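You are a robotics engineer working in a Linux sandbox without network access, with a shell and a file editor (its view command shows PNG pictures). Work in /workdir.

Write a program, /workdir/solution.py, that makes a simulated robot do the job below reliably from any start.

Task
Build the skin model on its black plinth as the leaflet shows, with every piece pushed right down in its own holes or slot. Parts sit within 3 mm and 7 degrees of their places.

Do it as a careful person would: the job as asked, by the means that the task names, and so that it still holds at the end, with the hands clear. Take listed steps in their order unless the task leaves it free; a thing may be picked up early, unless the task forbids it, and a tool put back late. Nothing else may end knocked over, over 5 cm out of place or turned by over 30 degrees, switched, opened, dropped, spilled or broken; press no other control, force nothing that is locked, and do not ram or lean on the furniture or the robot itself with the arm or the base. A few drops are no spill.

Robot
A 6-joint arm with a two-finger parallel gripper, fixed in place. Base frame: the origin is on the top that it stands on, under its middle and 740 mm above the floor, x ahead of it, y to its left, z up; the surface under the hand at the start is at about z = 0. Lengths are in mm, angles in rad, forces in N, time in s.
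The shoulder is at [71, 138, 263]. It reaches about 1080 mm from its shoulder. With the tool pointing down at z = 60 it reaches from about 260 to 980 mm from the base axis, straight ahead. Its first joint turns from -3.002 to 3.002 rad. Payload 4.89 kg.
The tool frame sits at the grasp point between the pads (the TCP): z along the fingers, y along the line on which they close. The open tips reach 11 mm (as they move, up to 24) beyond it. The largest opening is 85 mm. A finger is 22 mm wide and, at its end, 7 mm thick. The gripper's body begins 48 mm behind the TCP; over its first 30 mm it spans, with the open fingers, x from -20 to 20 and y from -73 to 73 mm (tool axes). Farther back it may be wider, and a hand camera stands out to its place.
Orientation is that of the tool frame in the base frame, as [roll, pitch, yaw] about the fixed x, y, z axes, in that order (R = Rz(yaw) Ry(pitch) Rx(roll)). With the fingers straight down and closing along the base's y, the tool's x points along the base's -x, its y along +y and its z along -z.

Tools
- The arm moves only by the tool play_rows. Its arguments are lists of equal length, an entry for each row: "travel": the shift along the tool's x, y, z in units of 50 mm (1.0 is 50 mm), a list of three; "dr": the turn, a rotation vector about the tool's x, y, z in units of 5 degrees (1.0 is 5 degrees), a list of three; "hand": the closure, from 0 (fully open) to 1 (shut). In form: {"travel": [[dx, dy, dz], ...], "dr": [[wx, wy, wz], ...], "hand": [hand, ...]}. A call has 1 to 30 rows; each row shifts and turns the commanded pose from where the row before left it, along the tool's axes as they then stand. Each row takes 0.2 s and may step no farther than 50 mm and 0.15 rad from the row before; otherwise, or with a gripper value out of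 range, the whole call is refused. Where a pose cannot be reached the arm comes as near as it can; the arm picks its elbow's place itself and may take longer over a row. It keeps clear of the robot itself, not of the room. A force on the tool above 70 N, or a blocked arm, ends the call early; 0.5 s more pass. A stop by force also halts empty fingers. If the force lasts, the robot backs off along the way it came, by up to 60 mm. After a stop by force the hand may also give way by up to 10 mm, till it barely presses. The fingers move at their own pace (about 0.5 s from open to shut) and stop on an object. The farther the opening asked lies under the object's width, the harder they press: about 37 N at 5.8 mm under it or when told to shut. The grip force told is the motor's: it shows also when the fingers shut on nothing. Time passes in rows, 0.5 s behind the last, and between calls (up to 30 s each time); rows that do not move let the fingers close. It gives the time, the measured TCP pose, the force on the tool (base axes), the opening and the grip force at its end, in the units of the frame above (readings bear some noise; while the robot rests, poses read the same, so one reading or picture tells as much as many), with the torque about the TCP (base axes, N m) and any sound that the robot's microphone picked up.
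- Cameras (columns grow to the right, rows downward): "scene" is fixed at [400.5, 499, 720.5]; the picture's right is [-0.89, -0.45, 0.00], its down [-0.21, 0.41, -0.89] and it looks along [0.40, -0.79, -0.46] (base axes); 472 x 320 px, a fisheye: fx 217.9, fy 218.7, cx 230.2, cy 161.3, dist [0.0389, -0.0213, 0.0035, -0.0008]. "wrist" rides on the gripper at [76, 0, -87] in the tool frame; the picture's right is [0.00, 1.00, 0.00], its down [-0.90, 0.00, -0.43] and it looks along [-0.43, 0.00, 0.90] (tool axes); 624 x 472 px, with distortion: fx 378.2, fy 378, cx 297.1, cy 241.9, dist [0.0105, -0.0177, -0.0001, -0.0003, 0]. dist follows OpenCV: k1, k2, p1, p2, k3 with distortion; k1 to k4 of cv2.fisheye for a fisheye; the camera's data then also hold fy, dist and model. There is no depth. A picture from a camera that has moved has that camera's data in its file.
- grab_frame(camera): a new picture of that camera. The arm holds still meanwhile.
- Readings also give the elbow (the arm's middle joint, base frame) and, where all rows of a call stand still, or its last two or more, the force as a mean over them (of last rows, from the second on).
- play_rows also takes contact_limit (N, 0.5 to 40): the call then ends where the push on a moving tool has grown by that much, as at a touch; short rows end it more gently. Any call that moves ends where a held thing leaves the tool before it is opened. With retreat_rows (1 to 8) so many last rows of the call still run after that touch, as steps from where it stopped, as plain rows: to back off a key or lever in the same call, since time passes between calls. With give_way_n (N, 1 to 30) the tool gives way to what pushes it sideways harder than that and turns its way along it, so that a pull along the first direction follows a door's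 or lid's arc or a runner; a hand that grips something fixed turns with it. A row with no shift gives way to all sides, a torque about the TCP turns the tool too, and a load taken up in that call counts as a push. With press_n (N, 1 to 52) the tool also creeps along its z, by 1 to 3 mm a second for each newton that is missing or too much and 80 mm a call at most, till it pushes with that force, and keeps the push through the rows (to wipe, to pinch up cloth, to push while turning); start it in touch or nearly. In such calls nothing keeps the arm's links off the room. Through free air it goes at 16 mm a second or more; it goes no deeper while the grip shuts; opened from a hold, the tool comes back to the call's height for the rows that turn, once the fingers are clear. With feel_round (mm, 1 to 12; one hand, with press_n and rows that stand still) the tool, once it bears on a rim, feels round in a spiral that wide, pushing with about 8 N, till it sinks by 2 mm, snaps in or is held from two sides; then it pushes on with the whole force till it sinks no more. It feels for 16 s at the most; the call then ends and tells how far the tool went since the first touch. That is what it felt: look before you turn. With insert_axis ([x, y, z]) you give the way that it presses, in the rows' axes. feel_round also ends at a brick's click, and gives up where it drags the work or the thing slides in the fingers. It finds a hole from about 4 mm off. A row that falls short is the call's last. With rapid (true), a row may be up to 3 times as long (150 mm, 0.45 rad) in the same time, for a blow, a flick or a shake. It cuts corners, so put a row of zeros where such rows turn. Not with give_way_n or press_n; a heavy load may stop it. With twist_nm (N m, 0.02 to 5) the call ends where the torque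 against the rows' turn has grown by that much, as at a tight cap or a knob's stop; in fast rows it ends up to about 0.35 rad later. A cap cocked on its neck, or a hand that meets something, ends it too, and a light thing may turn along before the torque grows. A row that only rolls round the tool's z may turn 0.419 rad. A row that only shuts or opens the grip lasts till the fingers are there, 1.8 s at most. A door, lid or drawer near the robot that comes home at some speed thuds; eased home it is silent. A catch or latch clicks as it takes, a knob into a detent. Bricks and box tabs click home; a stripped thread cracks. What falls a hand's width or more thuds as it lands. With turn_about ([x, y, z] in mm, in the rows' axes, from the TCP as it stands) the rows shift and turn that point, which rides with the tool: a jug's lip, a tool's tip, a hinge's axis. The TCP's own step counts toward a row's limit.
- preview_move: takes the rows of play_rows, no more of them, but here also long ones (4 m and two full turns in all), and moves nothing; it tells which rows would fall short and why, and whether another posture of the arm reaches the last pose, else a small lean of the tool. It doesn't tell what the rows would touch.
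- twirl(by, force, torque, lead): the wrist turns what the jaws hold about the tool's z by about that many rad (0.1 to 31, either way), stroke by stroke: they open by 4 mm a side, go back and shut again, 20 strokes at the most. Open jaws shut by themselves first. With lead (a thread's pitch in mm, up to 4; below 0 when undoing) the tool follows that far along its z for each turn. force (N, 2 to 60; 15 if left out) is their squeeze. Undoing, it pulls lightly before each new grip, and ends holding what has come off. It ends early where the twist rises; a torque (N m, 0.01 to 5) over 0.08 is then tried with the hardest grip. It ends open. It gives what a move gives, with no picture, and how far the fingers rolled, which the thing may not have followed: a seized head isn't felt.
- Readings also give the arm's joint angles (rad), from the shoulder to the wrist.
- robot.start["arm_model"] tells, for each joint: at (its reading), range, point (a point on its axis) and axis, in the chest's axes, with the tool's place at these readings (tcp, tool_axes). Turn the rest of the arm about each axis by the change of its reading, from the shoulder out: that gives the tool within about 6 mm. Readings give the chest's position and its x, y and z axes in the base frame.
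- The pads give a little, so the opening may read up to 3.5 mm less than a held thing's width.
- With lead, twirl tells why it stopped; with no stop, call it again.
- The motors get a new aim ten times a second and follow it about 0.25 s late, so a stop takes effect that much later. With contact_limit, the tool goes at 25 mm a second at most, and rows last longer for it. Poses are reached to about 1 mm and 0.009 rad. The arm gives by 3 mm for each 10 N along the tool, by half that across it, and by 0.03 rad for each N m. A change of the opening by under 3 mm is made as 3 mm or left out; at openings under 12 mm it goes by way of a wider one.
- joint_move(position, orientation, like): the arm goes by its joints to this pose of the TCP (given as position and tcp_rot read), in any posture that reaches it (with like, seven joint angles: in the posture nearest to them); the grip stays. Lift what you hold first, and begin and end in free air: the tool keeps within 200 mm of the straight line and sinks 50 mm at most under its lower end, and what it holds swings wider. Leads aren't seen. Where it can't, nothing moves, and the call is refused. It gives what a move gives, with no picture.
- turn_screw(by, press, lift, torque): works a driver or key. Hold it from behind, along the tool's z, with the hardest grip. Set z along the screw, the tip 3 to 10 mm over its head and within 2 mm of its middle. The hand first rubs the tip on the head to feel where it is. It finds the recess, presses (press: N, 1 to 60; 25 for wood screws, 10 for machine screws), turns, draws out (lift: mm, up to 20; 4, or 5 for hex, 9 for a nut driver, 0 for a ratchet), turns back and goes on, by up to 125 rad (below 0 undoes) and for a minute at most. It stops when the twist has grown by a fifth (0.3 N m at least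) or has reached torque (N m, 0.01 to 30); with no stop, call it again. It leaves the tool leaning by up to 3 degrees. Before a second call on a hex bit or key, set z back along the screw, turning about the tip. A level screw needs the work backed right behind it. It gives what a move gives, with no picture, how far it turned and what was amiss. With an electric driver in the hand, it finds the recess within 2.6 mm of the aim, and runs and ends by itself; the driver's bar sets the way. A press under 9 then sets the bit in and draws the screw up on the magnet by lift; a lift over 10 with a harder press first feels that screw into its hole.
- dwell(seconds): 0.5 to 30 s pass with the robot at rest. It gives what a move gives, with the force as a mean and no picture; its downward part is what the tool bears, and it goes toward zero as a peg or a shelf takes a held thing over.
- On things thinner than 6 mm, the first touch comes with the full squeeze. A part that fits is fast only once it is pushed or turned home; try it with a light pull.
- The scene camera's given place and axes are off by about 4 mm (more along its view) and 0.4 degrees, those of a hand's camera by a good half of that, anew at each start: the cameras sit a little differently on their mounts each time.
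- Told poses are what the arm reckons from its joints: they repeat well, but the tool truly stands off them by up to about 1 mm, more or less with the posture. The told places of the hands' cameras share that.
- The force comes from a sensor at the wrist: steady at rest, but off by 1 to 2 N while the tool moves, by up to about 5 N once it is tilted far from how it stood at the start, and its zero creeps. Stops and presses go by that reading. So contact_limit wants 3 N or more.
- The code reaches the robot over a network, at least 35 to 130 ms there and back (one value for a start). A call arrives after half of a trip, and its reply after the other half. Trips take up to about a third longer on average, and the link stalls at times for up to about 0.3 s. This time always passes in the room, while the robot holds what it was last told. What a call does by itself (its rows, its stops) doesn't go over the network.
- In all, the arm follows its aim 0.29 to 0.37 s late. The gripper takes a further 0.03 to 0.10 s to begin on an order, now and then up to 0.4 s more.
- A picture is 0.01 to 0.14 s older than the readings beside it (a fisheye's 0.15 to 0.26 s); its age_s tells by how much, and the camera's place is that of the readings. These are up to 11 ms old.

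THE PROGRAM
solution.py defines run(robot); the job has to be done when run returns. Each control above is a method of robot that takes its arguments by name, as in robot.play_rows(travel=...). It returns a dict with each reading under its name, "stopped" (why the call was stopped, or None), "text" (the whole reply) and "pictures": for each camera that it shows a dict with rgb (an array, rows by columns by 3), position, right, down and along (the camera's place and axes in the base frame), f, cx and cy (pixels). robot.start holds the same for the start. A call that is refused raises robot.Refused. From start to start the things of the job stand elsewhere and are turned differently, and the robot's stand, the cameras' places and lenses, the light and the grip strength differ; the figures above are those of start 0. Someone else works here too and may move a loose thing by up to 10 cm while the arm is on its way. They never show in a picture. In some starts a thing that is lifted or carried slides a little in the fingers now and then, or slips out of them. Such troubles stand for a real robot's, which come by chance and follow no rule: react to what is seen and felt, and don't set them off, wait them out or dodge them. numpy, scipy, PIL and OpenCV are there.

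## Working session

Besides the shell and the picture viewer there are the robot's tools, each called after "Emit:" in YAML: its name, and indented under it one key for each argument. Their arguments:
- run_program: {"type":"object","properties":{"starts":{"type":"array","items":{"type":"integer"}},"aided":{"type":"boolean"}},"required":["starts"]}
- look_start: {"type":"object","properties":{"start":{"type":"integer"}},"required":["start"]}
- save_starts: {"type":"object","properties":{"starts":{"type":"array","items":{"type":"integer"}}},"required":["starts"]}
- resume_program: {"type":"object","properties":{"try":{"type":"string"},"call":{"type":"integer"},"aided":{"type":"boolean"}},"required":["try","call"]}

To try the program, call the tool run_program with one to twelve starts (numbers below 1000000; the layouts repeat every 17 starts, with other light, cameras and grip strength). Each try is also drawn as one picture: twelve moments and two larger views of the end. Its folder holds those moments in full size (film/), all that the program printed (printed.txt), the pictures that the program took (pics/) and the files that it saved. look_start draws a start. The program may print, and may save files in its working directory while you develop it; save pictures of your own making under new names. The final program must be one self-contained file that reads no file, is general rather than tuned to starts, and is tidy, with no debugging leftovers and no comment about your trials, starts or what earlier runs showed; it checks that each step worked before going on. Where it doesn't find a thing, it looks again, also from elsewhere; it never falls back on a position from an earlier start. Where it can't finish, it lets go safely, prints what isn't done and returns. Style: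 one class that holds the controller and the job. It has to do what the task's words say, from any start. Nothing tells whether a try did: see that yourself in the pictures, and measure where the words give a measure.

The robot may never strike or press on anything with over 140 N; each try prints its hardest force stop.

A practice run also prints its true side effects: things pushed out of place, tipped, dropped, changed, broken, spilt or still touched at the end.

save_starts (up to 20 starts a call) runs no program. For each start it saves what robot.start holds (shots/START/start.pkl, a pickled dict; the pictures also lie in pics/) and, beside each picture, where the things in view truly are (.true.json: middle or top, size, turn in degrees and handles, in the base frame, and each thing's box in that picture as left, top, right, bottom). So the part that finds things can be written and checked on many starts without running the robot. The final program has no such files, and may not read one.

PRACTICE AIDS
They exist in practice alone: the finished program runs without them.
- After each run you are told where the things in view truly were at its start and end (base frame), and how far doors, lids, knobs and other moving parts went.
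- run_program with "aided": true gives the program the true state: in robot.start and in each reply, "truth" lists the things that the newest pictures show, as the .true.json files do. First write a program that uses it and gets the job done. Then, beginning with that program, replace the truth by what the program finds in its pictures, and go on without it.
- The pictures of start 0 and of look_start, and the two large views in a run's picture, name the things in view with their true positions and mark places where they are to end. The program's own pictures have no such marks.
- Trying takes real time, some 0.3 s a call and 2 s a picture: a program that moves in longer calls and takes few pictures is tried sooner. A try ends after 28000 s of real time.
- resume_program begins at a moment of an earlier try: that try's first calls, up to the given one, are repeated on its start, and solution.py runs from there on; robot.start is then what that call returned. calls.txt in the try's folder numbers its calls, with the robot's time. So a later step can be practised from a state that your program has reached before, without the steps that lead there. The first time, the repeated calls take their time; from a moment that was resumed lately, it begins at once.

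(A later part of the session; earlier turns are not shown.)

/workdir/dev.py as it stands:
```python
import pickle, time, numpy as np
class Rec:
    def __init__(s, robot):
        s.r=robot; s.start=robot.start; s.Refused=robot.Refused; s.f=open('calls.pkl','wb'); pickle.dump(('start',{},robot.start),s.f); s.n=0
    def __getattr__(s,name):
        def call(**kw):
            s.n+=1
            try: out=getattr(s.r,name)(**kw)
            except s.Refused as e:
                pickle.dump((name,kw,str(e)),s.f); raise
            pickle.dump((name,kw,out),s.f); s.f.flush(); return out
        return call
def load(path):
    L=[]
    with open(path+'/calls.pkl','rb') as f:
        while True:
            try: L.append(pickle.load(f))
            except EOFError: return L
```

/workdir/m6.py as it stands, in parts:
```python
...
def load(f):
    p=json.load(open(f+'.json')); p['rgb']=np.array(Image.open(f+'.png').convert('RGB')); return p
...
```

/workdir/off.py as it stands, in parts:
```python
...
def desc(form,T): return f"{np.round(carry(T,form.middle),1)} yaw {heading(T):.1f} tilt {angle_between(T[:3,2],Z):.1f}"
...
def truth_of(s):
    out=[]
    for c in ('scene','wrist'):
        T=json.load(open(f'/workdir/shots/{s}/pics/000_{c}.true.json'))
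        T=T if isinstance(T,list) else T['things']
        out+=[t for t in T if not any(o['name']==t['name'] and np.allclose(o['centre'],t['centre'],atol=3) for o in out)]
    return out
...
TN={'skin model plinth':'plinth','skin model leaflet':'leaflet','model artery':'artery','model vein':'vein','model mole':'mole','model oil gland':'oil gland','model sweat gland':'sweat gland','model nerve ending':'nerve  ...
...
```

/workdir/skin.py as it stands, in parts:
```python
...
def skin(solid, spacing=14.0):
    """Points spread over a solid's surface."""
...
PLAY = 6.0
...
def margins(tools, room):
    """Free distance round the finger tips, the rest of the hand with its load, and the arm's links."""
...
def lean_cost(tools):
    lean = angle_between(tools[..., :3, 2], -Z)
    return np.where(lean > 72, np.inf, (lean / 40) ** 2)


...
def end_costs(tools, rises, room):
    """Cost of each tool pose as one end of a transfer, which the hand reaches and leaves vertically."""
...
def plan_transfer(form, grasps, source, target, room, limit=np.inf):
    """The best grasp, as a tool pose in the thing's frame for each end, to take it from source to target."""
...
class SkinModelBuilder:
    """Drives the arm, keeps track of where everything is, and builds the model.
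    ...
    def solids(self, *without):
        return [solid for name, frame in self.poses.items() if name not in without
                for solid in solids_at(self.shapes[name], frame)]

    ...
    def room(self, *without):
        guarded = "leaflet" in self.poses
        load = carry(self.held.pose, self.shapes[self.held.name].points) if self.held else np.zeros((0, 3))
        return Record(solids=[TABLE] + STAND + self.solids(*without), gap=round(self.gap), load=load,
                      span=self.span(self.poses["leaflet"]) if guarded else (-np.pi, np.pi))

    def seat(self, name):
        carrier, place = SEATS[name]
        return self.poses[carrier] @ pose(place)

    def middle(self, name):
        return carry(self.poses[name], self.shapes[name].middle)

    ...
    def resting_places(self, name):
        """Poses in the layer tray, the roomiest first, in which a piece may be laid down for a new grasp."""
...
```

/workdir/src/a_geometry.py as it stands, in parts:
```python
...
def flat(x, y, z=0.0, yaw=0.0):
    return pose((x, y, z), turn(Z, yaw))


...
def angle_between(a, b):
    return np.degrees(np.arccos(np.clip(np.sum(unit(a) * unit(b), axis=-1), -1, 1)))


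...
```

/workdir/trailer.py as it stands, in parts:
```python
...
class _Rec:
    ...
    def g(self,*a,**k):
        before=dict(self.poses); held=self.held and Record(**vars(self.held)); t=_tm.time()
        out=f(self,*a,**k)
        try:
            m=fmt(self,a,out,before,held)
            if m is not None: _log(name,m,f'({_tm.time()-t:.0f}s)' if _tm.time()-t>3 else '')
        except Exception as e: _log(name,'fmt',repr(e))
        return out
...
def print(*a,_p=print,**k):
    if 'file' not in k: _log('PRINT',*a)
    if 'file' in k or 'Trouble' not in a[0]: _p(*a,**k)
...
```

```bash
cd /workdir && cat src/f_job.py
```

```text
# ---------------------------------------------------------------- the job

FIXTURES = ["parts tray", "plinth", "layer tray", "leaflet"]
LAYERS = ["fat layer", "dermis layer", "epidermis layer"]
SMALL = [name for name in SEATS if name not in LAYERS]
MATCH = 0.45


class SkinModelBuilder:
    """Drives the arm, keeps track of where everything is, and builds the model.

    A step that does not work out raises RuntimeError; the piece is then looked for and tried again.
    """

    def __init__(self, robot):
        self.robot = robot
        self.shapes = catalogue()
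        self.grasps = {name: grasps_of(form) for name, form in self.shapes.items() if form.grips}
        self.poses, self.since, self.lost, self.built = {}, {}, {}, []
        self.views, self.mount = [], np.eye(4)
        self.held, self.closure, self.leaflet_home = None, 0.0, None
        self.read(robot.start)
        self.aim = self.tool

    # ------------------------------------------------------------ what is where

    def solids(self, *without):
        return [solid for name, frame in self.poses.items() if name not in without
                for solid in solids_at(self.shapes[name], frame)]

    def span(self, leaflet):
        """The base angles that keep the shoulder off the leaflet, were it at this pose."""
        edge = skin(self.shapes["leaflet"].solids[0], 10.0)
        edge = edge[edge[:, 2] > ROOT[2] - 75]
        return base_span(carry(leaflet, edge), joints_for(self.tool[None])[0][0, 0])

    def room(self, *without):
        guarded = "leaflet" in self.poses
        load = carry(self.held.pose, self.shapes[self.held.name].points) if self.held else np.zeros((0, 3))
        return Record(solids=[TABLE] + STAND + self.solids(*without), gap=round(self.gap), load=load,
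                      span=self.span(self.poses["leaflet"]) if guarded else (-np.pi, np.pi))

    def seat(self, name):
        carrier, place = SEATS[name]
        return self.poses[carrier] @ pose(place)

    def middle(self, name):
        return carry(self.poses[name], self.shapes[name].middle)

    def set_pose(self, name, frame):
        """Notes a thing's pose; the plinth takes along what is built on it."""
        if name == "plinth" and self.built:
            change = frame @ inverse(self.poses[name])
            self.poses.update({piece: change @ self.poses[piece] for piece in self.built})
        self.poses[name] = frame

    def height_over_seat(self, name):
        """How far a piece stands proud of its seat; infinite if it is not in line with its holes."""
        form = self.shapes[name]
        miss = inverse(self.seat(name)) @ self.poses[name]
        shift, tilt = carry(miss, form.middle) - form.middle, angle_between(miss[:3, 2], Z)
        period = 360 / form.symmetry
        yaw = abs((heading(miss) + period / 2) % period - period / 2) if form.symmetry <= 2 else 0.0
        return shift[2] if np.linalg.norm(shift[:2]) < 3 and shift[2] > -5 and max(tilt, yaw) < 10 else np.inf

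    # ------------------------------------------------------------ moving

    def read(self, reply):
        self.tool = pose(reply["position"], Rotation.from_euler("xyz", reply["tcp_rot"]).as_matrix())
        self.gap = float(reply["finger_gap"])
        self.force = np.array(reply["contact_force"], float)

    def play(self, poses, **options):
        """Sends poses as rows. Gives whether they all ran."""
        for first in range(0, len(poses), 30):
            chunk = poses[first:first + 30]
            rows = [inverse(a) @ b for a, b in zip([self.aim] + chunk, chunk)]
            reply = self.robot.play_rows(travel=[(row[:3, 3] / 50).tolist() for row in rows],
                                         dr=[np.degrees(twist(np.eye(4), row) / 5).tolist() for row in rows],
                                         hand=[self.closure] * len(rows), **options)
            self.read(reply)
            self.aim = self.tool if reply["stopped"] else chunk[-1]
            if self.held and self.closure == 1 and self.gap < 0.4 * self.held.gap:
                self.note_drop()
            if reply["stopped"]:
                return False
        return True

    def note_drop(self):
        name, self.held = self.held.name, None
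        self.lost[name] = self.tool[:3, 3] * (1, 1, 0)
        raise RuntimeError(f"the {name} slipped out of the fingers")

    def move(self, legs, step=46.0, **options):
        """Follows legs of poses, with a short halt after each. Gives whether the arm got there."""
        poses = [self.aim]
        for leg in legs:
            steps = paced(poses[-1:] + leg, step)
            poses += steps + steps[-1:]
        ran = self.play(poses[1:], **options)
        miss = np.linalg.norm(self.aim[:3, 3] - self.tool[:3, 3])
        if miss > 1.8:
            self.aim = self.tool
        return ran and miss < 8

    def travel(self, goal):
        legs = plan_route(self.aim, goal, self.room())
        if legs is None:
            raise RuntimeError("there is no free way for the arm")
        if not self.move(legs):
            raise RuntimeError("the arm was stopped on its way")

    def settle(self, goal):
        """Goes straight to a nearby pose and trims off what the arm misses it by."""
        self.move([[goal]], 12.0)
        for _ in range(3):
            shift, rotation = goal[:3, 3] - self.tool[:3, 3], twist(self.tool, goal)
            if np.linalg.norm(shift[:2]) < 0.55 and np.linalg.norm(rotation) < 0.009:
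                break
            self.play([stepped(self.aim, 0.6 * shift, 0.6 * rotation, self.aim[:3, 3])] * 2)

    def rise(self, height):
        self.move([[moved(self.aim, height * Z)]], 14.0)

    def lower(self, height, limit=5.0):
        """Goes down to a height of the tool, or till something is touched. Gives the height left."""
        depth = max(self.tool[2, 3] - height, 0.5)
        self.play(paced([self.aim, moved(self.aim, -depth * Z)], 4.0), contact_limit=limit)
        return self.tool[2, 3] - height

    def press(self, force, **options):
        """Pushes straight down with a force, then eases off."""
        down = self.aim[:3, :3].T @ -Z
        self.play([self.aim] * 5, press_n=force, insert_axis=down.tolist(), **options)
        self.aim = self.tool
        self.play([moved(self.aim, max(self.force[2], 0) / 2.6 * Z)] * 2)
        self.aim = self.tool

    def set_gap(self, gap):
        self.closure = float(np.clip(1 - gap / OPEN, 0, 1))
        self.play([self.aim] * 2)

    # ------------------------------------------------------------ looking

    def snap(self):
        view = make_view(self.robot.grab_frame(camera="wrist")["pictures"]["wrist"], self.tool, self.gap, self.mount)
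        if self.held:
            view.load = solids_at(self.shapes[self.held.name], self.tool @ self.held.pose)
        for old in self.views[:-8]:
            old.maps.clear()
        view.number = len(self.views)
        self.views.append(view)
        return view

    def look(self, points, distance, slant, count, without=()):
        """Takes pictures of some points from different sides."""
        views = []
        for _ in range(count):
            room = self.room()
            tools = plan_views(points, distance, slant, self.aim, [view.tool for view in views],
                               self.solids(*without), room)
            legs = next(filter(None, (plan_route(self.aim, tool, room) for tool in tools)), None)
            if legs and self.move(legs):
                views.append(self.snap())
        return views

    def best_views(self, name, count):
        """The nearest pictures that show a thing where it lies now."""
        middle = self.middle(name)
        views = [view for view in self.views[self.since[name]:]
                 if np.all(np.abs(project(view, middle) - view.centre) < 0.9 * view.centre)]
        return sorted(views, key=lambda view: np.linalg.norm(view.camera[:3, 3] - middle))[:count]

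    def blockers(self, name, frame):
        """The solids that may hide a thing at this pose."""
        if name != "plinth" or not self.built:
            return self.solids(name)
        change = frame @ inverse(self.poses[name])
        riding = [solid for piece in self.built for solid in solids_at(self.shapes[piece], change @ self.poses[piece])]
        return self.solids(name, *self.built) + riding

    def refit(self, name, frame, views, slack=2.0, reaches=(6, 4, 3, 2, 2)):
        """Fits a thing near a pose; slack is how far off that pose may be."""
        form, expected = self.shapes[name], frame
        if form.small:
            spread = (slack, slack, slack, 3 * slack, 3 * slack, 0.1 if form.symmetry > 2 else 3 * slack)
        elif name in LAYERS and name not in self.built:
            spread = (slack, slack, slack, slack / 2, slack / 2, slack / 2)
        else:
            spread = (slack, slack, 0.4, 0.05, 0.05, slack / 3)
            expected = flat(*frame[:2, 3], self.seat(name)[2, 3] if name in LAYERS else 0.0, heading(frame))
        return fit(form, frame, views, self.blockers(name, frame), spread, reaches, frame[:3, :3], expected)

    def at_rest(self, name, result, views):
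        """The same fit with the piece standing or lying squarely, where the pictures bear that out."""
        form, frame = self.shapes[name], result.pose
        tilt = angle_between(frame[:3, 2], Z)
        excess = min((tilt - rest for rest in RESTS.get(form.kind, ())), key=abs, default=90)
        if abs(excess) > (12 if form.small else 2):
            return result
        frame = stepped(frame, 0, unit(np.cross(frame[:3, 2], Z)) * np.radians(excess), carry(frame, form.middle))
        yaw = 0.1 if form.symmetry > 2 and abs(frame[2, 2]) > 0.9 else 3.0
        square = fit(form, frame, views, self.blockers(name, frame), (2, 2, 2, 0.03, 0.03, yaw), (4, 3, 2, 2))
        return square if square.match > result.match - 0.035 else result

    def oddness(self, name, frame):
        """By how much a piece at this pose would sink into things, float over them or be off balance."""
        form = self.shapes[name]
        points = carry(frame, form.points)
        gaps = clearance(points, 0, [TABLE] + self.solids(name))
        if frame[2, 2] > 0.97 and points[:, 2].min() > 0:
            gaps = np.where(form.points[:, 2] <= form.entry, np.maximum(gaps, 0), gaps)
        support = cv2.convexHull(points[gaps < max(gaps.min(), 0) + 3, :2].astype(np.float32))
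        overhang = -cv2.pointPolygonTest(support, carry(frame, form.middle)[:2].tolist(), True)
        return max(abs(gaps.min()) - 2, 0) + np.clip(overhang - 3, 0, 4) / 2

    def starts(self, name, views, centre, radius):
        """Rough poses at which a thing might be."""
        form = self.shapes[name]
        alike = [other for other in self.poses if other != name and self.shapes[other].colour in (form.colour, "hair")]
        covers = [carry(self.poses[other], self.shapes[other].points) for other in alike if form.small]
        if "leaflet" in self.poses and name != "leaflet":
            covers.append(carry(self.poses["leaflet"], self.shapes["leaflet"].outlines[0].points))
        floors = range(4, 116 if self.built else 40, 8) if form.small else (4, 14, 24) if name in LAYERS else (0,)
        places = spot(form, views, centre, radius, covers, floors, 2 if form.small else 5)
        places = [place for score, place in places if score > max(0.12, 0.6 * places[0][0])]
        if not form.small:
            return [place @ flat(0, 0, 0, yaw) for place in places for yaw in (0, 180)]
        middles = [blob_middle(form, views, place[:3, 3], covers) for place in places]
        frames = [pose(middle - axes @ form.middle, axes) for middle in middles for axes in resting_axes(form)]
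        if form.kind in ("hair", "tab") and "parts tray" in self.poses:
            racked = [self.poses["parts tray"] @ pose(p) for p in (HAIR_RACK if form.kind == "hair" else TAB_RACK)]
            frames += [frame for frame in racked
                       if all(np.linalg.norm(frame[:3, 3] - self.poses[other][:3, 3]) > 12 for other in alike)]
        return frames

    def worth(self, name, result):
        oddness = self.oddness(name, result.pose) if name in SMALL else 0.0
        return result.match * result.seen / (result.seen + 20) - 0.03 * oddness

    def search(self, name, views, centre, radius):
        """Seeks a thing in the pictures, and notes its pose if it is found."""
        worth = partial(self.worth, name)
        rough = [self.refit(name, frame, views, 8.0, (11, 7, 4)) for frame in self.starts(name, views, centre, radius)]
        fine = [self.refit(name, result.pose, views, 5.0) for result in sorted(rough, key=worth)[-6:]]
        best = max((self.at_rest(name, result, views) for result in fine), key=worth, default=None)
        if best is None or worth(best) < 0.36:
            return False
        self.set_pose(name, best.pose)
        self.since[name] = views[0].number
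        self.lost.pop(name, None)
        return True

    def confirm(self, name, fresh, slack=2.0):
        """Refines a thing's pose with new pictures. Gives whether they show it there."""
        result, views = self.refit(name, self.poses[name], fresh, slack), fresh
        if result.seen < 10 or result.match < MATCH:
            return False
        if name != "plinth" and name not in self.built:
            both = fresh + [view for view in self.best_views(name, 4) if view.number < fresh[0].number][:3]
            joint = self.refit(name, self.poses[name], both, slack)
            if np.dot(joint.matches[:len(fresh)], joint.counts[:len(fresh)]) > 0.8 * result.match * result.seen:
                result, views = joint, both
            else:
                self.since[name] = fresh[0].number
        self.set_pose(name, self.at_rest(name, result, views).pose)
        return True

    def find(self, name):
        """Seeks a thing anew: first round its last place, then farther and farther over the table."""
        known = name if name in self.poses else "parts tray" if name in SMALL else "plinth"
        centre = self.lost.get(name, self.middle(known) * (1, 1, 0))
        if not self.held:
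            self.set_gap(OPEN)
        for offset in [0 * X] + [turn(Z, yaw) @ X * 280 for yaw in range(0, 360, 60)]:
            views = self.look((centre + offset + 20 * Z)[None], 380, 22, 3, [name])
            if views and self.search(name, views, centre + offset, 220):
                return
        raise RuntimeError(f"the {name} is nowhere to be seen")

    def locate(self, name, count=2):
        """Makes sure of a thing's pose from close by. Gives the pictures."""
        form = self.shapes[name]
        for _ in range(3):
            if name in self.poses and name not in self.lost:
                points = carry(self.poses[name], np.vstack([part.points for part in form.outlines]))
                views = self.look(points, 200 + 0.4 * form.size.max(), 38 if form.small else 25, count, [name])
                if views and self.confirm(name, views, 2.0 if name in SEATS else 4.0):
< truncated 16 characters >    return views
            self.find(name)
        raise RuntimeError(f"the {name} cannot be made out")

    def survey(self):
        """Finds the large things from high up, with the arm's base at rest till the leaflet is known."""
        base = np.degrees(joints_for(self.tool[None])[0][0, 0])
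        centre = self.tool[:3, 3]
        self.rise(max(420 - centre[2], 1))
        for count, (yaw, lean) in enumerate(((70, 10), (0, 0), (-70, 10), (-120, 15), (-35, 30), (35, 30), (130, 15))):
            axes = turn(Z, base + yaw) @ turn(Y, -lean) @ DOWN
            self.travel(pose(turn(Z, base) @ (430, 138, 800) + HAND * axes[:, 2], axes))
            self.snap()
            if count >= 3 and all([name in self.poses or self.search(name, self.views, centre, 700) for name in FIXTURES]):
                return
        raise RuntimeError("the plinth, the trays and the leaflet are not all in sight")

    def calibrate(self, views, names):
        """Learns how the camera sits on the hand from pictures of the same things from several sides."""
        trust = 1 / np.r_[[2.5] * 3, [0.005] * 3]
        for reach in (8, 6, 4, 3, 2, 2, 2):
            blocks = [np.c_[np.diag(trust), np.zeros((6, 6 * len(names)))]]
            values = [-trust * np.r_[self.mount[:3, 3], twist(np.eye(4), self.mount)]]
            for number, name in enumerate(names):
                form, frame = self.shapes[name], self.poses[name]
                rows, wanted = prior_equations(form, frame, level(frame), (9, 9, 3, 0.1, 0.1, 5), np.eye(3))
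                equations = [(rows, np.zeros((6, 6)), wanted)]
                equations += [edge_equations(view, form, frame, self.solids(name), reach)[:3] for view in views]
                for by_shape, by_camera, wanted in equations:
                    blocks.append(np.c_[by_camera, np.kron(np.eye(len(names))[number], by_shape)])
                    values.append(wanted)
            steps = np.linalg.lstsq(np.vstack(blocks), np.concatenate(values), rcond=None)[0].reshape(-1, 6)
            self.mount = self.mount @ stepped(np.eye(4), steps[0, :3], steps[0, 3:], np.zeros(3))
            for name, step in zip(names, steps[1:]):
                self.poses[name] = stepped(self.poses[name], step[:3], step[3:], self.middle(name))
            for view in self.views:
                view.camera = view.told @ self.mount
        for view in self.views:
            view.maps.clear()
        for name in FIXTURES:
            self.poses[name] = self.refit(name, self.poses[name], self.best_views(name, 5), 4.0).pose

    def study_layers(self, count):
        views = self.look(carry(self.poses["layer tray"], border(30, 160, 160)), 280, 25, count, LAYERS)
        for name in LAYERS:
            if name not in self.poses:
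                self.search(name, views, self.middle("layer tray"), 220)
        self.calibrate(self.views, ["plinth"] + [name for name in LAYERS if name in self.poses])

    def study_small_pieces(self):
        tray = self.poses["parts tray"]
        views = self.look(carry(tray, border(20, 200, 200)), 400, 25, 4, ["parts tray"])
        self.confirm("parts tray", views)
        for name in SMALL[::-1]:
            self.search(name, views, self.middle("parts tray"), 300)

    # ------------------------------------------------------------ handling

    def widest_gap(self, tool, width, room):
        """The widest opening round a thing that leaves the fingers clear of its neighbours."""
        gaps = [width + extra for extra in (16, 12, 9)]
        roomy = [gap for gap in gaps if margins(tool[None], Record(**vars(room) | {"gap": gap, "load": room.load[:0]})).min() > 2.5]
        return max(roomy, default=width + PLAY)

    def grasp(self, name, plan):
        """Closes the fingers on a thing with the planned grasp."""
        tool = self.poses[name] @ plan.pick
        self.set_gap(self.widest_gap(tool, plan.width, self.room(name)))
        self.travel(moved(tool, 45 * Z))
        if not self.confirm(name, [self.snap()]):
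            raise RuntimeError(f"the {name} is no longer where it was")
        tool = self.poses[name] @ plan.pick
        self.settle(moved(tool, 30 * Z))
        opening, blocked = self.gap, self.lower(tool[2, 3]) > 2.0
        if not blocked:
            self.set_gap(0)
        if blocked or not 0.75 * plan.width - 2 < self.gap < plan.width + 3:
            self.set_gap(opening)
            self.rise(45)
            raise RuntimeError(f"the fingers missed the {name}")
        source = self.poses.pop(name)
        miss = inverse(self.tool) @ source @ plan.pick
        miss = pose(miss[:3, 3] * (1, 0, 1), turn(Y, np.degrees(twist(np.eye(4), miss)[1])))
        self.held = Record(name=name, pose=miss @ inverse(plan.pick), spin=plan.place @ inverse(plan.pick),
                           gap=self.gap, width=plan.width, source=source @ plan.pick @ inverse(plan.place))

    def lift(self):
        """Raises the held piece till it is free of what it stood on or in."""
        room, heights = self.room(), np.arange(8, 73, 4)
        gaps = [clearance(carry(moved(self.tool, height * Z), room.load), 0, room.solids, 10.0).min() for height in heights]
        self.rise(heights[np.argmax(gaps)])

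    def tool_for(self, frame):
        """The tool pose that has the held piece at this pose."""
        return frame @ self.held.spin @ inverse(self.held.pose)

    def check_hold(self, view):
        """Finds how the piece sits in the fingers now, in case it has slid."""
        form, frame, axes = self.shapes[self.held.name], view.tool @ self.held.pose, view.tool[:3, :3]
        view.load = []
        kept = fit(form, frame, [view], [], (0.5, 0.3, 0.4, 0.2, 0.4, 0.2), (5, 3, 2, 2), axes)
        slid = fit(form, frame, [view], [], (3, 0.3, 3, 0.2, 8, 0.2), (16, 10, 6, 4, 3, 2, 2), axes)
        best = slid if slid.match > max(kept.match + 0.25, 0.7) else kept
        if best.match > MATCH:
            self.held.pose = inverse(view.tool) @ best.pose
        view.load = solids_at(form, view.tool @ self.held.pose)

    def release(self):
        name, frame = self.held.name, self.tool @ self.held.pose
        self.set_gap(self.widest_gap(self.tool, self.held.width, self.room()))
        self.held, self.poses[name], self.since[name] = None, frame, len(self.views)
        self.rise(45)

    def set_down(self, frame):
        """Lays the held piece down at a pose."""
        self.travel(moved(self.tool_for(frame), 25 * Z))
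        self.check_hold(self.snap())
        self.settle(moved(self.tool_for(frame), 10 * Z))
        self.lower(self.tool_for(frame)[2, 3] - 3, 3.5)
        self.release()

    def line_up(self):
        """Hovers over the held piece's seat and sees where both are now. Gives the tool's pose at the seat."""
        name = self.held.name
        for again in (False, True):
            self.travel(moved(self.tool_for(self.seat(name)), (self.shapes[name].entry + 14) * Z))
            view = self.snap()
            self.check_hold(view)
            if self.confirm(SEATS[name][0], [view]) or again:
                return self.tool_for(self.seat(name))
            self.locate("plinth")

    def insert(self):
        """Brings the held piece into its holes, pushes it home and lets go."""
        name = self.held.name
        entry = self.shapes[name].entry
        for _ in range(3):
            goal = self.line_up()
            self.settle(moved(goal, (entry + 5) * Z))
            touched = self.lower(goal[2, 3] - 2, 14.0 if name in LAYERS else 6.0) - 2
            if touched > 4:
                self.press(12, feel_round=4)
            left = self.tool[2, 3] - goal[2, 3]
            if left < max(entry / 2, touched - 0.6 * entry):
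                self.press(20)
                self.release()
                if name in LAYERS:
                    dragged = level(self.poses[name] @ pose(-np.array(SEATS[name][1])))
                    self.set_pose("plinth", moved(dragged, (self.poses["plinth"] - dragged)[2, 3] * Z))
                return
            self.rise(entry + 14 - left)
        raise RuntimeError(f"the {name} does not go into its place")

    def resting_places(self, name):
        """Poses in the layer tray, the roomiest first, in which a piece may be laid down for a new grasp."""
        form, tray = self.shapes[name], self.poses["layer tray"]
        others = self.solids(name, "layer tray") + solids_at(self.shapes["layer tray"], tray)[1:]
        places = []
        for tilt, yaw in product(RESTS[form.kind][:2], range(0, 360, 45)):
            axes = turn(Z, yaw) @ turn(Y if form.kind == "vessel" else X, tilt)
            foot = -axes @ form.middle * (1, 1, 0) + (4 - (form.points @ axes.T)[:, 2].min()) * Z
            frames = tray @ np.array([pose(foot + point, axes) for point in patch(0, 0, 0, 120, 160, 5, 3)])
            gaps = clearance(carry(frames, form.points), 0, others, 80.0).min(1)
            if gaps.max() > 5:
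                places.append(frames[gaps.argmax()])
        return places

    def plan_move(self, name):
        """A grasp that takes a piece to its seat or, failing that, to a resting place from which one does."""
        plan = partial(plan_transfer, self.shapes[name], self.grasps[name], room=self.room(name))
        best, rest = plan(self.poses[name], self.seat(name)), None
        if best is None:
            least = np.inf
            for place in self.resting_places(name):
                first = plan(self.poses[name], place, limit=least - 3)
                second = first and plan(place, self.seat(name), limit=least - first.cost)
                if second:
                    best, rest, least = first, place, first.cost + second.cost
        if best is None:
            raise RuntimeError(f"the {name} cannot be grasped where it lies")
        return best, rest

    def slide_leaflet(self, target):
        """Takes the leaflet by its top edge and slides it along the table."""
        form = self.shapes["leaflet"]
        self.locate("leaflet")
        source = self.poses["leaflet"]
        plan = plan_transfer(form, self.grasps["leaflet"], source, target, self.room("leaflet"))
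        if plan is None:
            raise RuntimeError("the leaflet cannot be grasped")
        tool = source @ plan.pick
        self.set_gap(40)
        self.travel(tool @ pose(-50 * Z))
        if not self.move([[tool]], 5.0, contact_limit=5):
            self.move([[tool @ pose(-50 * Z)]])
            raise RuntimeError("the fingers missed the leaflet")
        self.set_gap(0)
        self.move([[moved(self.aim, (target - source)[:3, 3] * (1, 1, 0))]], 5.0, contact_limit=8)
        self.set_gap(40)
        self.poses["leaflet"], self.since["leaflet"] = self.tool @ inverse(plan.pick), len(self.views)
        self.move([[self.aim @ pose(-50 * Z)]], 15.0)
        self.locate("leaflet")

    def leaflet_aside(self):
        """Where the leaflet should stand to let the shoulder pass, or None if it does so already."""
        frame, form = self.poses["leaflet"], self.shapes["leaflet"]
        if self.span(frame) == (-np.pi, np.pi):
            return None
        others = STAND + self.solids("leaflet")
        wanted = min(clearance(carry(frame, form.points), 0, others).min() - 1, 15)
        for size, yaw in product(range(10, 170, 10), (0, 180, 15, 165, -15, -165, 30, 150)):
            shift = frame[:3, :3] @ turn(Z, yaw) @ X
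            way = np.array([moved(frame, shift * part) for part in np.linspace(0, size + 8, 8)])
            if (self.span(moved(frame, shift * size)) == (-np.pi, np.pi)
                    and clearance(carry(way, form.points), 0, others).min() > wanted):
                return way[-1]
        return None

    # ------------------------------------------------------------ building

    def attempt(self, step, *arguments):
        """Does a step. Gives whether it went through; a piece still in the hand afterwards is put back."""
        try:
            step(*arguments)
            return True
        except (RuntimeError, self.robot.Refused) as trouble:
            print(f"Trouble: {trouble}.")
        if self.held and step != self.set_down:
            self.attempt(self.set_down, self.held.source)
        return False

    def advance(self, name):
        """Looks at a piece. Notes it as built if it is in its seat, and otherwise brings it nearer to that."""
        views = self.locate(name)
        if np.linalg.norm(self.poses[name][:3, 3] - self.seat(name)[:3, 3]) < 20:
            if not self.confirm(SEATS[name][0], views):
                self.locate("plinth")
        height = self.height_over_seat(name)
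        if height < 2.5:
            self.built.append(name)
            return
        plan, rest = self.plan_move(name)
        self.grasp(name, plan)
        if height < self.shapes[name].entry - 4:
            self.press(40)
            self.release()
            return
        self.lift()
        if rest is None:
            self.insert()
        else:
            self.set_down(rest)

    def inspect(self):
        """Looks the model over; a piece that is not seen in its seat no longer counts as built."""
        views = self.look(carry(self.poses["plinth"], patch(0, 0, 70, 240, 90, 2, 4)), 300, 35, 3, ["plinth"] + self.built)
        self.confirm("plinth", views, 4.0)
        self.built = [name for name in self.built if self.confirm(name, views) and self.height_over_seat(name) < 2.5]

    def assemble(self):
        for _ in range(2):
            for name in SEATS:
                for _ in range(8):
                    if name not in self.built and not self.held:
                        self.attempt(self.advance, name)
                if name not in self.built:
                    raise RuntimeError(f"the {name} could not be put in")
            self.inspect()

    def work(self):
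        self.survey()
        self.study_layers(4)
        self.study_small_pieces()
        aside = self.leaflet_aside()
        if aside is not None:
            self.leaflet_home = self.poses["leaflet"]
            any(self.attempt(self.slide_leaflet, aside) for _ in range(3))
        self.study_layers(3)
        self.locate("plinth")
        self.assemble()

    def build(self):
        """Does the whole job, leaves the table in order and tells what is not done."""
        self.attempt(self.work)
        if self.held:
            self.attempt(self.lower, 0.0, 3.5)
            self.attempt(self.release)
        if self.leaflet_home is not None:
            any(self.attempt(self.slide_leaflet, self.leaflet_home) for _ in range(3))
        self.attempt(self.park)
        missing = [name for name in SEATS if name not in self.built]
        print(f"Not done: {', '.join(missing)}." if missing else "The skin model is built.")

    def park(self):
        self.set_gap(OPEN)
        self.look(self.middle("plinth")[None], 400, 25, 1, ["plinth"] + self.built)


def run(robot):
    SkinModelBuilder(robot).build()
```

```bash
cd /workdir && cat off.py && ls runs/013_start1 && grep -n "PRINT\|END" runs/013_start1/dev.txt | cut -c1-200 | head -40 && head -5 runs/013_start1/calls.txt && cat runs/013_start1/printed.txt | tail -20; df -h /workdir | tail -1; nproc
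```

```text
from skin import *
import pickle,time
from PIL import Image
np.set_printoptions(suppress=True,linewidth=200,precision=2)
def tool_of(l): return pose(l['position'],Rotation.from_euler('xyz',l['tcp_rot']).as_matrix())
def views_of(run,mount=np.eye(4)):
    log=pickle.load(open(f'/workdir/runs/{run}/log.pkl','rb'))
    return [make_view(l['pic'],tool_of(l['last']),l['last']['finger_gap'],mount) for l in log],log
def draw(view,items,scale=2,crop=None,size=110,blockers=()):
    im=cv2.resize((255*view.rgb**0.75).astype(np.uint8),None,fx=scale,fy=scale,interpolation=cv2.INTER_CUBIC)
    e=cv2.resize(open_map(view),None,fx=scale,fy=scale); im[(e>.2)&(e<.8)]=(0,120,255)
    for form,T in items:
        P,n,k=edge_points(view,form,T,list(blockers))
        if len(P)<1: continue
        uv=project(view,P); off,ok=edge_offsets(view,form,uv,n,k,2)
        for u,o,g in zip(uv,off,ok): cv2.circle(im,tuple(np.round((u+.5)*scale-.5).astype(int).tolist()),1,(255,255,255) if g and abs(o)<1.4 else (255,0,255),-1)
    if crop is not None:
        c=(project(view,np.array(crop,float))*scale).astype(int); s=size*scale//2
        im=np.pad(im,((2*s,2*s),(2*s,2*s),(0,0))); c=np.clip(c,-s,[624*scale+s,472*scale+s])+2*s; im=im[c[1]-s:c[1]+s,c[0]-s:c[0]+s]
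    return im[::-1,::-1]
def sheet(L,cols,name='/workdir/v/a.png'):
    L=list(L)
    while len(L)%cols: L.append(L[0]*0)
    Image.fromarray(np.vstack([np.hstack(L[i:i+cols]) for i in range(0,len(L),cols)])).save(name)
def desc(form,T): return f"{np.round(carry(T,form.middle),1)} yaw {heading(T):.1f} tilt {angle_between(T[:3,2],Z):.1f}"
import json
def truth_of(s):
    out=[]
    for c in ('scene','wrist'):
        T=json.load(open(f'/workdir/shots/{s}/pics/000_{c}.true.json'))
        T=T if isinstance(T,list) else T['things']
        out+=[t for t in T if not any(o['name']==t['name'] and np.allclose(o['centre'],t['centre'],atol=3) for o in out)]
    return out
import dev
def run_views(run):
    L=dev.load('/workdir/runs/'+run); st=pickle.load(open(f'/workdir/runs/{run}/state.pkl','rb')); V=[]; last=L[0][2]
    for i,(n,kw,o) in enumerate(L):
        if n=='grab_frame':
            if kw['camera']=='wrist':
                v=make_view(o['pictures']['wrist'],tool_of(last),last['finger_gap'],st['mount']); v.call=i; v.truth=o.get('truth'); V.append(v)
        elif isinstance(o,dict) and 'position' in o: last=o
    return V,st,L
TN={'skin model plinth':'plinth','skin model leaflet':'leaflet','model artery':'artery','model vein':'vein','model mole':'mole','model oil gland':'oil gland','model sweat gland':'sweat gland','model nerve ending':'nerve ending','epidermis name tab':'epidermis tab','dermis name tab':'dermis tab','fat name tab':'fat tab'}
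def latest_truth(L,upto=None):
    T={}
    for n,kw,o in L[:upto]:
        if isinstance(o,dict) and o.get('truth') and n in('start','grab_frame'):
            hairs=[t for t in o['truth'] if t['name']=='model hair']
            for t in o['truth']:
                if t['name']!='model hair': T[TN.get(t['name'],t['name'])]=t
            if len(hairs)==3 or 'hairs' not in T: T['hairs']=hairs
    return T
def builder(run,upto=None):
    V,st,L=run_views(run)
    class R: start=L[0][2]
    b=SkinModelBuilder(R); b.views=[v for v in V if upto is None or v.call<=upto]; b.mount=st['mount']; b.poses=st['poses']; b.since={n:0 for n in b.poses}; b.built=st['built']
    return b,L
calls.txt
dev.txt
film.png
printed.txt
solution.py
state.pkl
64:[113] PRINT Trouble: the epidermis layer slipped out of the fingers.
116:[207] PRINT Trouble: the mole cannot be grasped where it lies.
119:[211] PRINT Trouble: the mole cannot be grasped where it lies.
122:[215] PRINT Trouble: the mole cannot be grasped where it lies.
125:[219] PRINT Trouble: the mole cannot be grasped where it lies.
128:[223] PRINT Trouble: the mole cannot be grasped where it lies.
131:[227] PRINT Trouble: the mole cannot be grasped where it lies.
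134:[231] PRINT Trouble: the mole cannot be grasped where it lies.
137:[234] PRINT Trouble: the mole cannot be grasped where it lies.
138:[234] PRINT Trouble: the mole could not be put in.
143:[277] PRINT Trouble: the leaflet is nowhere to be seen.
145:[304] PRINT Trouble: the leaflet is nowhere to be seen.
151:[338] PRINT Trouble: the leaflet is nowhere to be seen.
152:[340] PRINT Not done: mole, oil gland, nerve ending, sweat gland, first hair, second hair, third hair, epidermis tab, dermis tab, fat tab.
153:[340] END real 650 cpu 71 {'play_rows': 473, 'grab_frame': 69} robot 587.1 10:09:49
1 2.0 s play_rows
2 4.8 s play_rows
3 4.8 s grab_frame
4 7.5 s play_rows
5 7.6 s grab_frame
Not done: mole, oil gland, nerve ending, sweat gland, first hair, second hair, third hair, epidermis tab, dermis tab, fat tab.
/dev/vda        252G  1.7G   80G   2% /
2
```

```bash
cd /workdir && grep -n "rows {}" runs/013_start1/dev.txt | cut -c1-220 | head; tail -60 runs/013_start1/dev.txt | cut -c1-230
```

```text
63:[113]    rows {} z 180.4 F [-1.2, -0.1, 0.5] gap 0.0 | row 4: the held thing left the tool; th [  0.1  -0.2 134.6]
146:[313]    rows {} z 259.5 F [-1.1, -0.8, 4.9] gap 85.7 | row 6: the force on the tool passed its [ -2.   -0.2 -35.4]
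[174] release artery d[ 0.04 -1.11  1.58] r[ 0.26 -0.08  0.05] 
[178] confirm artery True v50 [469.1  56.6  49.9] yaw -52.6 tilt 0.0 d[ 0.67 -0.11 -2.02] r[-0.26  0.08  0.06] m[0.68 0.89] n[76 53] 
[178] confirm fat layer True v50 [514.9  -2.5  33.1] yaw 127.7 tilt 0.0 d[-0.47  0.62  0.08] r[-0.    0.    0.36] m[0.87 0.71] n[77 53] 
[178] height_over_seat artery -0.5 v50 mid [-0.2  0.1 -0.5] ERR [ 0.1  0.6 -1.1] tilt 0/0 t=327.5 real 410 
[182] confirm vein True v52 [852.2 319.8  14.1] yaw 24.0 tilt 0.0 d[-5.64  0.19  0.5 ] r[-0.09 16.1  -0.1 ] m[0.99 0.99 0.97 0.91] n[80 56 59 48] 
[182] height_over_seat vein inf v52 mid [ -58.9 -464.   -36.3] ERR [-0.8  0.8 -0.9] tilt 0/0 t=337.7 real 418 
[185] confirm vein True v53 [852.2 319.7  13.9] yaw 24.1 tilt 0.0 d[-0.06 -0.15 -0.13] r[0.   0.   0.09] m[0.97 0.99 0.98 0.95] n[102  56  80  59] 
[186] settle [-0.33  0.03  0.32] [ 0.03 -0.14  0.01] 
[187] lower left 0.1 F [-0.5 -0.4  1.1] 
[188] grasp vein gap 54.0 lean 10 cost 1.4 tool [-2.4  0.  35.1] yaw 180.0 tilt 170.0 (7s)
[191] check_hold vein ERR [-0.  -0.6 -0.2] tilt 0/0 -> ERR [-0.1 -0.6  0.3] tilt 0/0 v54 gap 54.0 foot(tool) [-0.13  0.02 -0.4 ] rot [-0.11  0.07  0.12] m[0.89] n[92] m[0.88] n[91] slid [ 0.2  0.  -1.1] -0.4 
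[191] confirm fat layer True v54 [515.3  -2.9  33.2] yaw 127.6 tilt 0.0 d[-0.62 -0.04  0.15] r[ 0.   -0.   -0.05] m[0.98] n[42] 
[194] settle [0.14 0.11 0.31] [-0.21  0.26 -0.04] (3s)
[195]    rows {'contact_limit': 6.0} z 70.6 F [0.0, -0.7, 0.3] gap 54.0 | row 5: the force on the tool changed by [  0.1   0.3 -17.8]
[195] lower left 1.5 F [ 0.  -0.7  0.3] (3s)
[196]    rows {'press_n': 20} z 70.6 F [-4.4, 0.2, 18.4] gap 54.0 |  [0. 0. 0.]
[199] release vein d[0.32 0.28 0.41] r[ 0.33  0.01 -0.04] 
[203] confirm vein True v56 [449.   82.9  50. ] yaw 127.8 tilt 0.0 d[ 0.19 -0.13 -0.97] r[-0.33 -0.01  0.2 ] m[0.87 0.99] n[76 56] 
[203] confirm fat layer True v56 [515.5  -2.5  32.4] yaw 127.9 tilt 0.0 d[ 0.22 -0.38 -0.88] r[0.   0.   0.26] m[0.96 0.93] n[ 8 31] 
[203] height_over_seat vein 0.3 v56 mid [0.3 0.  0.3] ERR [-0.  -0.1 -1. ] tilt 0/0 t=369.7 real 456 
[207] confirm mole True v58 [783.4 157.7  16.5] yaw 118.1 tilt 180.0 d[-0.3   0.3   0.58] r[0. 0. 0.] m[1.   1.   0.96 0.76 0.83] n[29 27 45 35 36] 
[207] height_over_seat mole inf v58 mid [  43.5 -324.8  -85.8] ERR [-0.6 -0.3 -0.5] tilt 180/180 t=376.8 real 461 
[207] PRINT Trouble: the mole cannot be grasped where it lies.
[211] confirm mole True v60 [783.4 157.7  16.4] yaw 118.1 tilt 180.0 d[-0.05  0.01  0.09] r[-0. -0. -0.] m[1.   0.97 0.95 0.73 0.86] n[27 29 45 35 36] 
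[211] height_over_seat mole inf v60 mid [  43.4 -324.8  -85.9] ERR [-0.6 -0.3 -0.6] tilt 180/180 t=385.0 real 471 
[211] PRINT Trouble: the mole cannot be grasped where it lies.
[215] confirm mole True v62 [783.4 157.7  16.3] yaw 118.1 tilt 180.0 d[0.   0.03 0.02] r[ 0.  0. -0.] m[1.   0.97 0.95 0.77 0.83] n[29 27 45 35 36] 
[215] height_over_seat mole inf v62 mid [  43.4 -324.8  -85.9] ERR [-0.6 -0.3 -0.7] tilt 180/180 t=394.4 real 481 
[215] PRINT Trouble: the mole cannot be grasped where it lies.
[219] confirm mole True v64 [783.4 157.7  16.3] yaw 118.1 tilt 180.0 d[0.01 0.   0.03] r[-0.  0. -0.] m[1.   1.   0.95 0.73 0.83] n[27 29 45 35 36] 
[219] height_over_seat mole inf v64 mid [  43.4 -324.8  -85.9] ERR [-0.6 -0.3 -0.7] tilt 180/180 t=403.0 real 492 
[219] PRINT Trouble: the mole cannot be grasped where it lies.
[223] confirm mole True v66 [783.4 157.8  16.3] yaw 118.1 tilt 180.0 d[ 0.04 -0.05 -0.02] r[ 0.  0. -0.] m[1.   0.99 0.95 0.74 0.86] n[29 27 45 35 36] 
[223] height_over_seat mole inf v66 mid [  43.5 -324.8  -85.9] ERR [-0.6 -0.2 -0.7] tilt 180/180 t=412.4 real 502 
[223] PRINT Trouble: the mole cannot be grasped where it lies.
[227] confirm mole True v68 [783.4 157.7  16.4] yaw 118.1 tilt 180.0 d[-0.02 -0.   -0.01] r[-0. -0. -0.] m[0.98 1.   0.95 0.74 0.83] n[27 29 45 35 36] 
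[227] height_over_seat mole inf v68 mid [  43.4 -324.7  -85.9] ERR [-0.6 -0.3 -0.6] tilt 180/180 t=422.1 real 513 
[227] PRINT Trouble: the mole cannot be grasped where it lies.
[231] confirm mole True v70 [783.4 157.7  16.4] yaw 118.1 tilt 180.0 d[ 0.    0.01 -0.01] r[ 0.  0. -0.] m[1.   1.   0.95 0.76 0.83] n[29 27 45 35 36] 
[231] height_over_seat mole inf v70 mid [  43.4 -324.8  -85.9] ERR [-0.6 -0.3 -0.6] tilt 180/180 t=431.0 real 523 
[231] PRINT Trouble: the mole cannot be grasped where it lies.
[234] confirm mole True v72 [783.4 157.7  16.3] yaw 118.1 tilt 180.0 d[-0.01  0.02  0.02] r[ 0.  0. -0.] m[1.   1.   0.95 0.73 0.84] n[27 29 45 35 36] 
[234] height_over_seat mole inf v72 mid [  43.4 -324.8  -85.9] ERR [-0.6 -0.3 -0.7] tilt 180/180 t=438.6 real 532 
[234] PRINT Trouble: the mole cannot be grasped where it lies.
[234] PRINT Trouble: the mole could not be put in.
[237] confirm leaflet True v73 [374.2 299.5 132.7] yaw 41.2 tilt 0.1 d[-0.25 -0.08 -0.12] r[ 0.03  0.04 -0.18] m[0.83 0.78 0.71 0.48] n[85 62 91 42] 
[256] search leaflet False  best 0.09 
[262] search leaflet False  best 0.18 
[268] search leaflet False  best 0.06 
[277] PRINT Trouble: the leaflet is nowhere to be seen.
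[295] search leaflet False  best 0.08 
[304] PRINT Trouble: the leaflet is nowhere to be seen.
[313]    rows {} z 259.5 F [-1.1, -0.8, 4.9] gap 85.7 | row 6: the force on the tool passed its [ -2.   -0.2 -35.4]
[313] search leaflet False  best 0.16 
[322] search leaflet False  best 0.55 
[328] search leaflet False  best 0.07 
[332] search leaflet False  best 0.21 
[338] PRINT Trouble: the leaflet is nowhere to be seen.
[340] PRINT Not done: mole, oil gland, nerve ending, sweat gland, first hair, second hair, third hair, epidermis tab, dermis tab, fat tab.
[340] END real 650 cpu 71 {'play_rows': 473, 'grab_frame': 69} robot 587.1 10:09:49
```

```bash
cd /workdir && ls shots | tr '\n' ' '; cat > t22.py <<'E'
from off import *
import sys
for s in range(17):
    T=truth_of(s); out=[]
    for t in T:
        n=TN.get(t['name'],t['name'])
        if n in('plinth','leaflet') or 'tray' in n: out.append(f"{n[:6]}({t['centre'][0]:.0f},{t['centre'][1]:.0f})")
    print(s,' '.join(out))
    print('    ',' '.join(f"{TN.get(t['name'],t['name']).replace('model ','').replace(' ','')[:7]}({t['centre'][0]:.0f},{t['centre'][1]:.0f},{t['centre'][2]:.0f} t{t.get('tilt',0)})" for t in T if TN.get(t['name'],t['name']) in ('artery','vein','mole','oil gland','sweat gland','nerve ending') or t.get('tilt',0)>3))
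E
python3 t22.py
```

```text
0 1 10 11 12 13 14 15 16 2 3 4 5 6 7 8 9 0 plinth(616,31)
     artery(780,288,19 t0) vein(859,248,17 t9) sweatgl(821,104,23 t0) mole(749,88,17 t0) oilglan(834,188,24 t0) nerveen(718,295,20 t0)
1 plinth(532,10)
     artery(815,190,21 t0) vein(853,319,15 t0) sweatgl(774,119,23 t0) mole(784,158,17 t180) oilglan(660,331,8 t90) nerveen(747,343,24 t0)
2 plinth(611,13)
     artery(308,344,15 t0) vein(433,283,21 t0) sweatgl(460,213,23 t0) mole(499,193,17 t0) oilglan(196,251,18 t0) nerveen(268,187,24 t0)
3 plinth(561,-4) leafle(390,218)
     artery(805,325,6 t81) vein(883,287,15 t0) sweatgl(820,103,23 t0) mole(766,81,17 t0) oilglan(822,183,24 t0)
4 plinth(560,-39)
     artery(930,237,15 t0) vein(863,279,6 t81) sweatgl(814,109,12 t90) mole(776,82,17 t0) oilglan(963,222,18 t0) nerveen(734,272,24 t0)
5 plinth(407,-438)
     artery(474,-104,21 t0) vein(442,26,15 t0) sweatgl(518,-209,23 t0) mole(472,-219,17 t0) oilglan(361,-91,22 t0) nerveen(435,-59,26 t0)
6 plinth(567,5)
     artery(761,292,19 t0) vein(896,181,19 t26) sweatgl(779,98,23 t0) mole(691,133,16 t35) oilglan(687,326,8 t90) nerveen(877,275,20 t0)
7 plinth(528,-39)
     artery(736,319,15 t0) vein(932,255,15 t0) sweatgl(776,77,12 t90) mole(832,109,17 t0) oilglan(783,287,22 t0) nerveen(810,162,26 t0)
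8 plinth(531,72) leafle(373,342)
     artery(875,304,15 t0) vein(725,373,17 t7) sweatgl(733,178,23 t0) oilglan(724,294,20 t34) nerveen(674,337,24 t0) dermist(718,315,22 t12)
9 plinth(610,30)
     artery(953,213,15 t0) vein(905,248,6 t81) sweatgl(747,65,23 t0) mole(783,113,17 t0) oilglan(798,183,24 t0) nerveen(789,358,20 t0)
10 plinth(573,-9) leafle(430,253)
     artery(849,115,19 t11) vein(952,216,15 t0) sweatgl(702,103,23 t0) mole(778,60,17 t0) oilglan(849,317,18 t0) nerveen(840,298,9 t90)
11 plinth(424,-437) leafle(126,-472) layer (420,-700)
     artery(419,16,15 t0) vein(312,30,6 t81) sweatgl(500,-149,23 t0) mole(494,-188,17 t0)
12 plinth(553,-1)
     artery(815,190,21 t0) vein(877,233,17 t10) sweatgl(761,146,23 t0) mole(667,137,17 t0) oilglan(929,253,18 t0) nerveen(853,268,20 t0)
13 plinth(576,17)
     artery(762,343,17 t9) vein(887,263,15 t0) sweatgl(704,121,23 t0) mole(784,136,13 t90) oilglan(852,307,18 t0) nerveen(725,390,20 t0)
14 plinth(573,-30) leafle(391,213)
     vein(873,307,15 t0) sweatgl(817,105,13 t90) mole(775,87,17 t0) oilglan(754,263,22 t0) nerveen(921,261,20 t0)
15 plinth(552,-6) leafle(374,191)
     artery(916,167,20 t8) vein(896,284,15 t0) mole(845,114,12 t90) oilglan(743,256,22 t0) nerveen(806,355,20 t0)
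16 plinth(416,-421) model (420,-130)
     artery(492,-90,21 t0) vein(413,4,6 t81) sweatgl(487,-190,23 t0) oilglan(392,66,8 t90) nerveen(516,12,20 t0)
```

```bash
cd /workdir && cat >> off.py <<'E'
def stater(run,start=None):
    st=pickle.load(open(f'/workdir/runs/{run}/state.pkl','rb')); s=int(run.split('start')[1])%17
    class R: start=pickle.load(open(f'/workdir/shots/{s}/start.pkl','rb')); Refused=KeyError
    b=SkinModelBuilder(R); b.mount=st['mount']; b.poses=st['poses']; b.since={n:0 for n in b.poses}; b.built=st['built']
    return b
def plan_png(b,centre,size=260,extra=(),path='/workdir/v/a.png',px=640):
    im=np.full((px,px,3),255,np.uint8); k=px/size
    S=[(s,(0,0,0)) for s in b.solids()]+[(s,(255,0,0)) for s in extra]
    for s,c in S:
        P=skin(s,6)[:,:2]-centre[:2]; uv=np.c_[px/2-P[:,1]*k,px/2-P[:,0]*k].astype(np.int32)
        cv2.polylines(im,[cv2.convexHull(uv)],True,c,1)
    for n in b.poses:
        p=b.middle(n)[:2]-centre[:2]; cv2.putText(im,n[:8],(int(px/2-p[1]*k),int(px/2-p[0]*k)),0,.4,(0,0,255))
    if path: Image.fromarray(im).save(path)
    return im
E
cat > t23.py <<'E'
from off import *
ims=[]
for run,name in (('013_start1','mole'),('013_start4','vein')):
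    b=stater(run); 
    if run.endswith('1'): b.poses['leaflet']=flat(374,299,0,41.2)
    form=b.shapes[name]; g=b.grasps[name]; room=b.room(name); print(name,desc(form,b.poses[name]),room.span,len(g.tools))
    spins=np.array([flat(0,0,0,360*k/form.symmetry) for k in range(form.symmetry)])
    for w in np.unique(g.widths):
        T=(b.poses[name]@spins@g.tools[g.widths==w][:,None]).reshape(-1,4,4); r=Record(**vars(room)|{'gap':w+PLAY})
        T=T[np.isfinite(lean_cost(T))]; m=margins(T,r); ok=np.isfinite(m[0]); print(w,len(T),'reach',ok.sum(),'tips',(m[0]>0.2).sum(),'body',((m[0]>0.2)&(m[1]>2)).sum(),'end',np.isfinite(end_costs(T,(0,20,60),r)).sum(), m[0].max())
    t=time.time(); P=b.resting_places(name); print(len(P))
    print([ (round(angle_between(p[:3,2],Z)),(lambda r:r and round(r.cost,1))(plan_transfer(form,g,b.poses[name],p,room)),(lambda r:r and round(r.cost,1))(plan_transfer(form,g,p,b.seat(name),room))) for p in P],time.time()-t)
    ims.append(plan_png(b,b.middle(name),200,path=None,px=400))
rm=Image.fromarray(np.hstack(ims)).save('v/a.png')
E
rm -f v/a.png; python3 t23.py
```

```text
mole [783.4 157.7  16.3] yaw 118.1 tilt 180.0 (np.float64(-3.141592653589793), np.float64(3.141592653589793)) 522
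17.0 4536 reach 3845 tips 1024 body 825 end 783 6.679537773132324
16
[(0, None, np.float64(6.3)), (0, None, np.float64(6.3)), (0, None, np.float64(6.3)), (0, None, np.float64(6.3)), (0, None, np.float64(6.3)), (0, None, np.float64(6.3)), (0, None, np.float64(6.3)), (0, None, np.float64(6.3)), (90, None, None), (90, None, None), (90, None, None), (90, None, None), (90, None, None), (90, None, None), (90, None, None), (90, None, None)] 7.9993672370910645
vein [862.5 278.3   5.8] yaw 142.8 tilt 81.0 (np.float64(-3.141592653589793), np.float64(3.141592653589793)) 474Traceback (most recent call last):
  File "/workdir/t23.py", line 10, in <module>
    T=T[np.isfinite(lean_cost(T))]; m=margins(T,r); ok=np.isfinite(m[0]); print(w,len(T),'reach',ok.sum(),'tips',(m[0]>0.2).sum(),'body',((m[0]>0.2)&(m[1]>2)).sum(),'end',np.isfinite(end_costs(T,(0,20,60),r)).sum(), m[0].max())
                                                                                                                                                                                                                        ~~~~~~~~^^
    return umr_maximum(a, axis, None, out, keepdims, initial, where)
ValueError: zero-size array to reduction operation maximum which has no identity
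```

View /workdir/v/a.png

```text
The path /workdir/v/a.png does not exist. Please provide a valid path.
```

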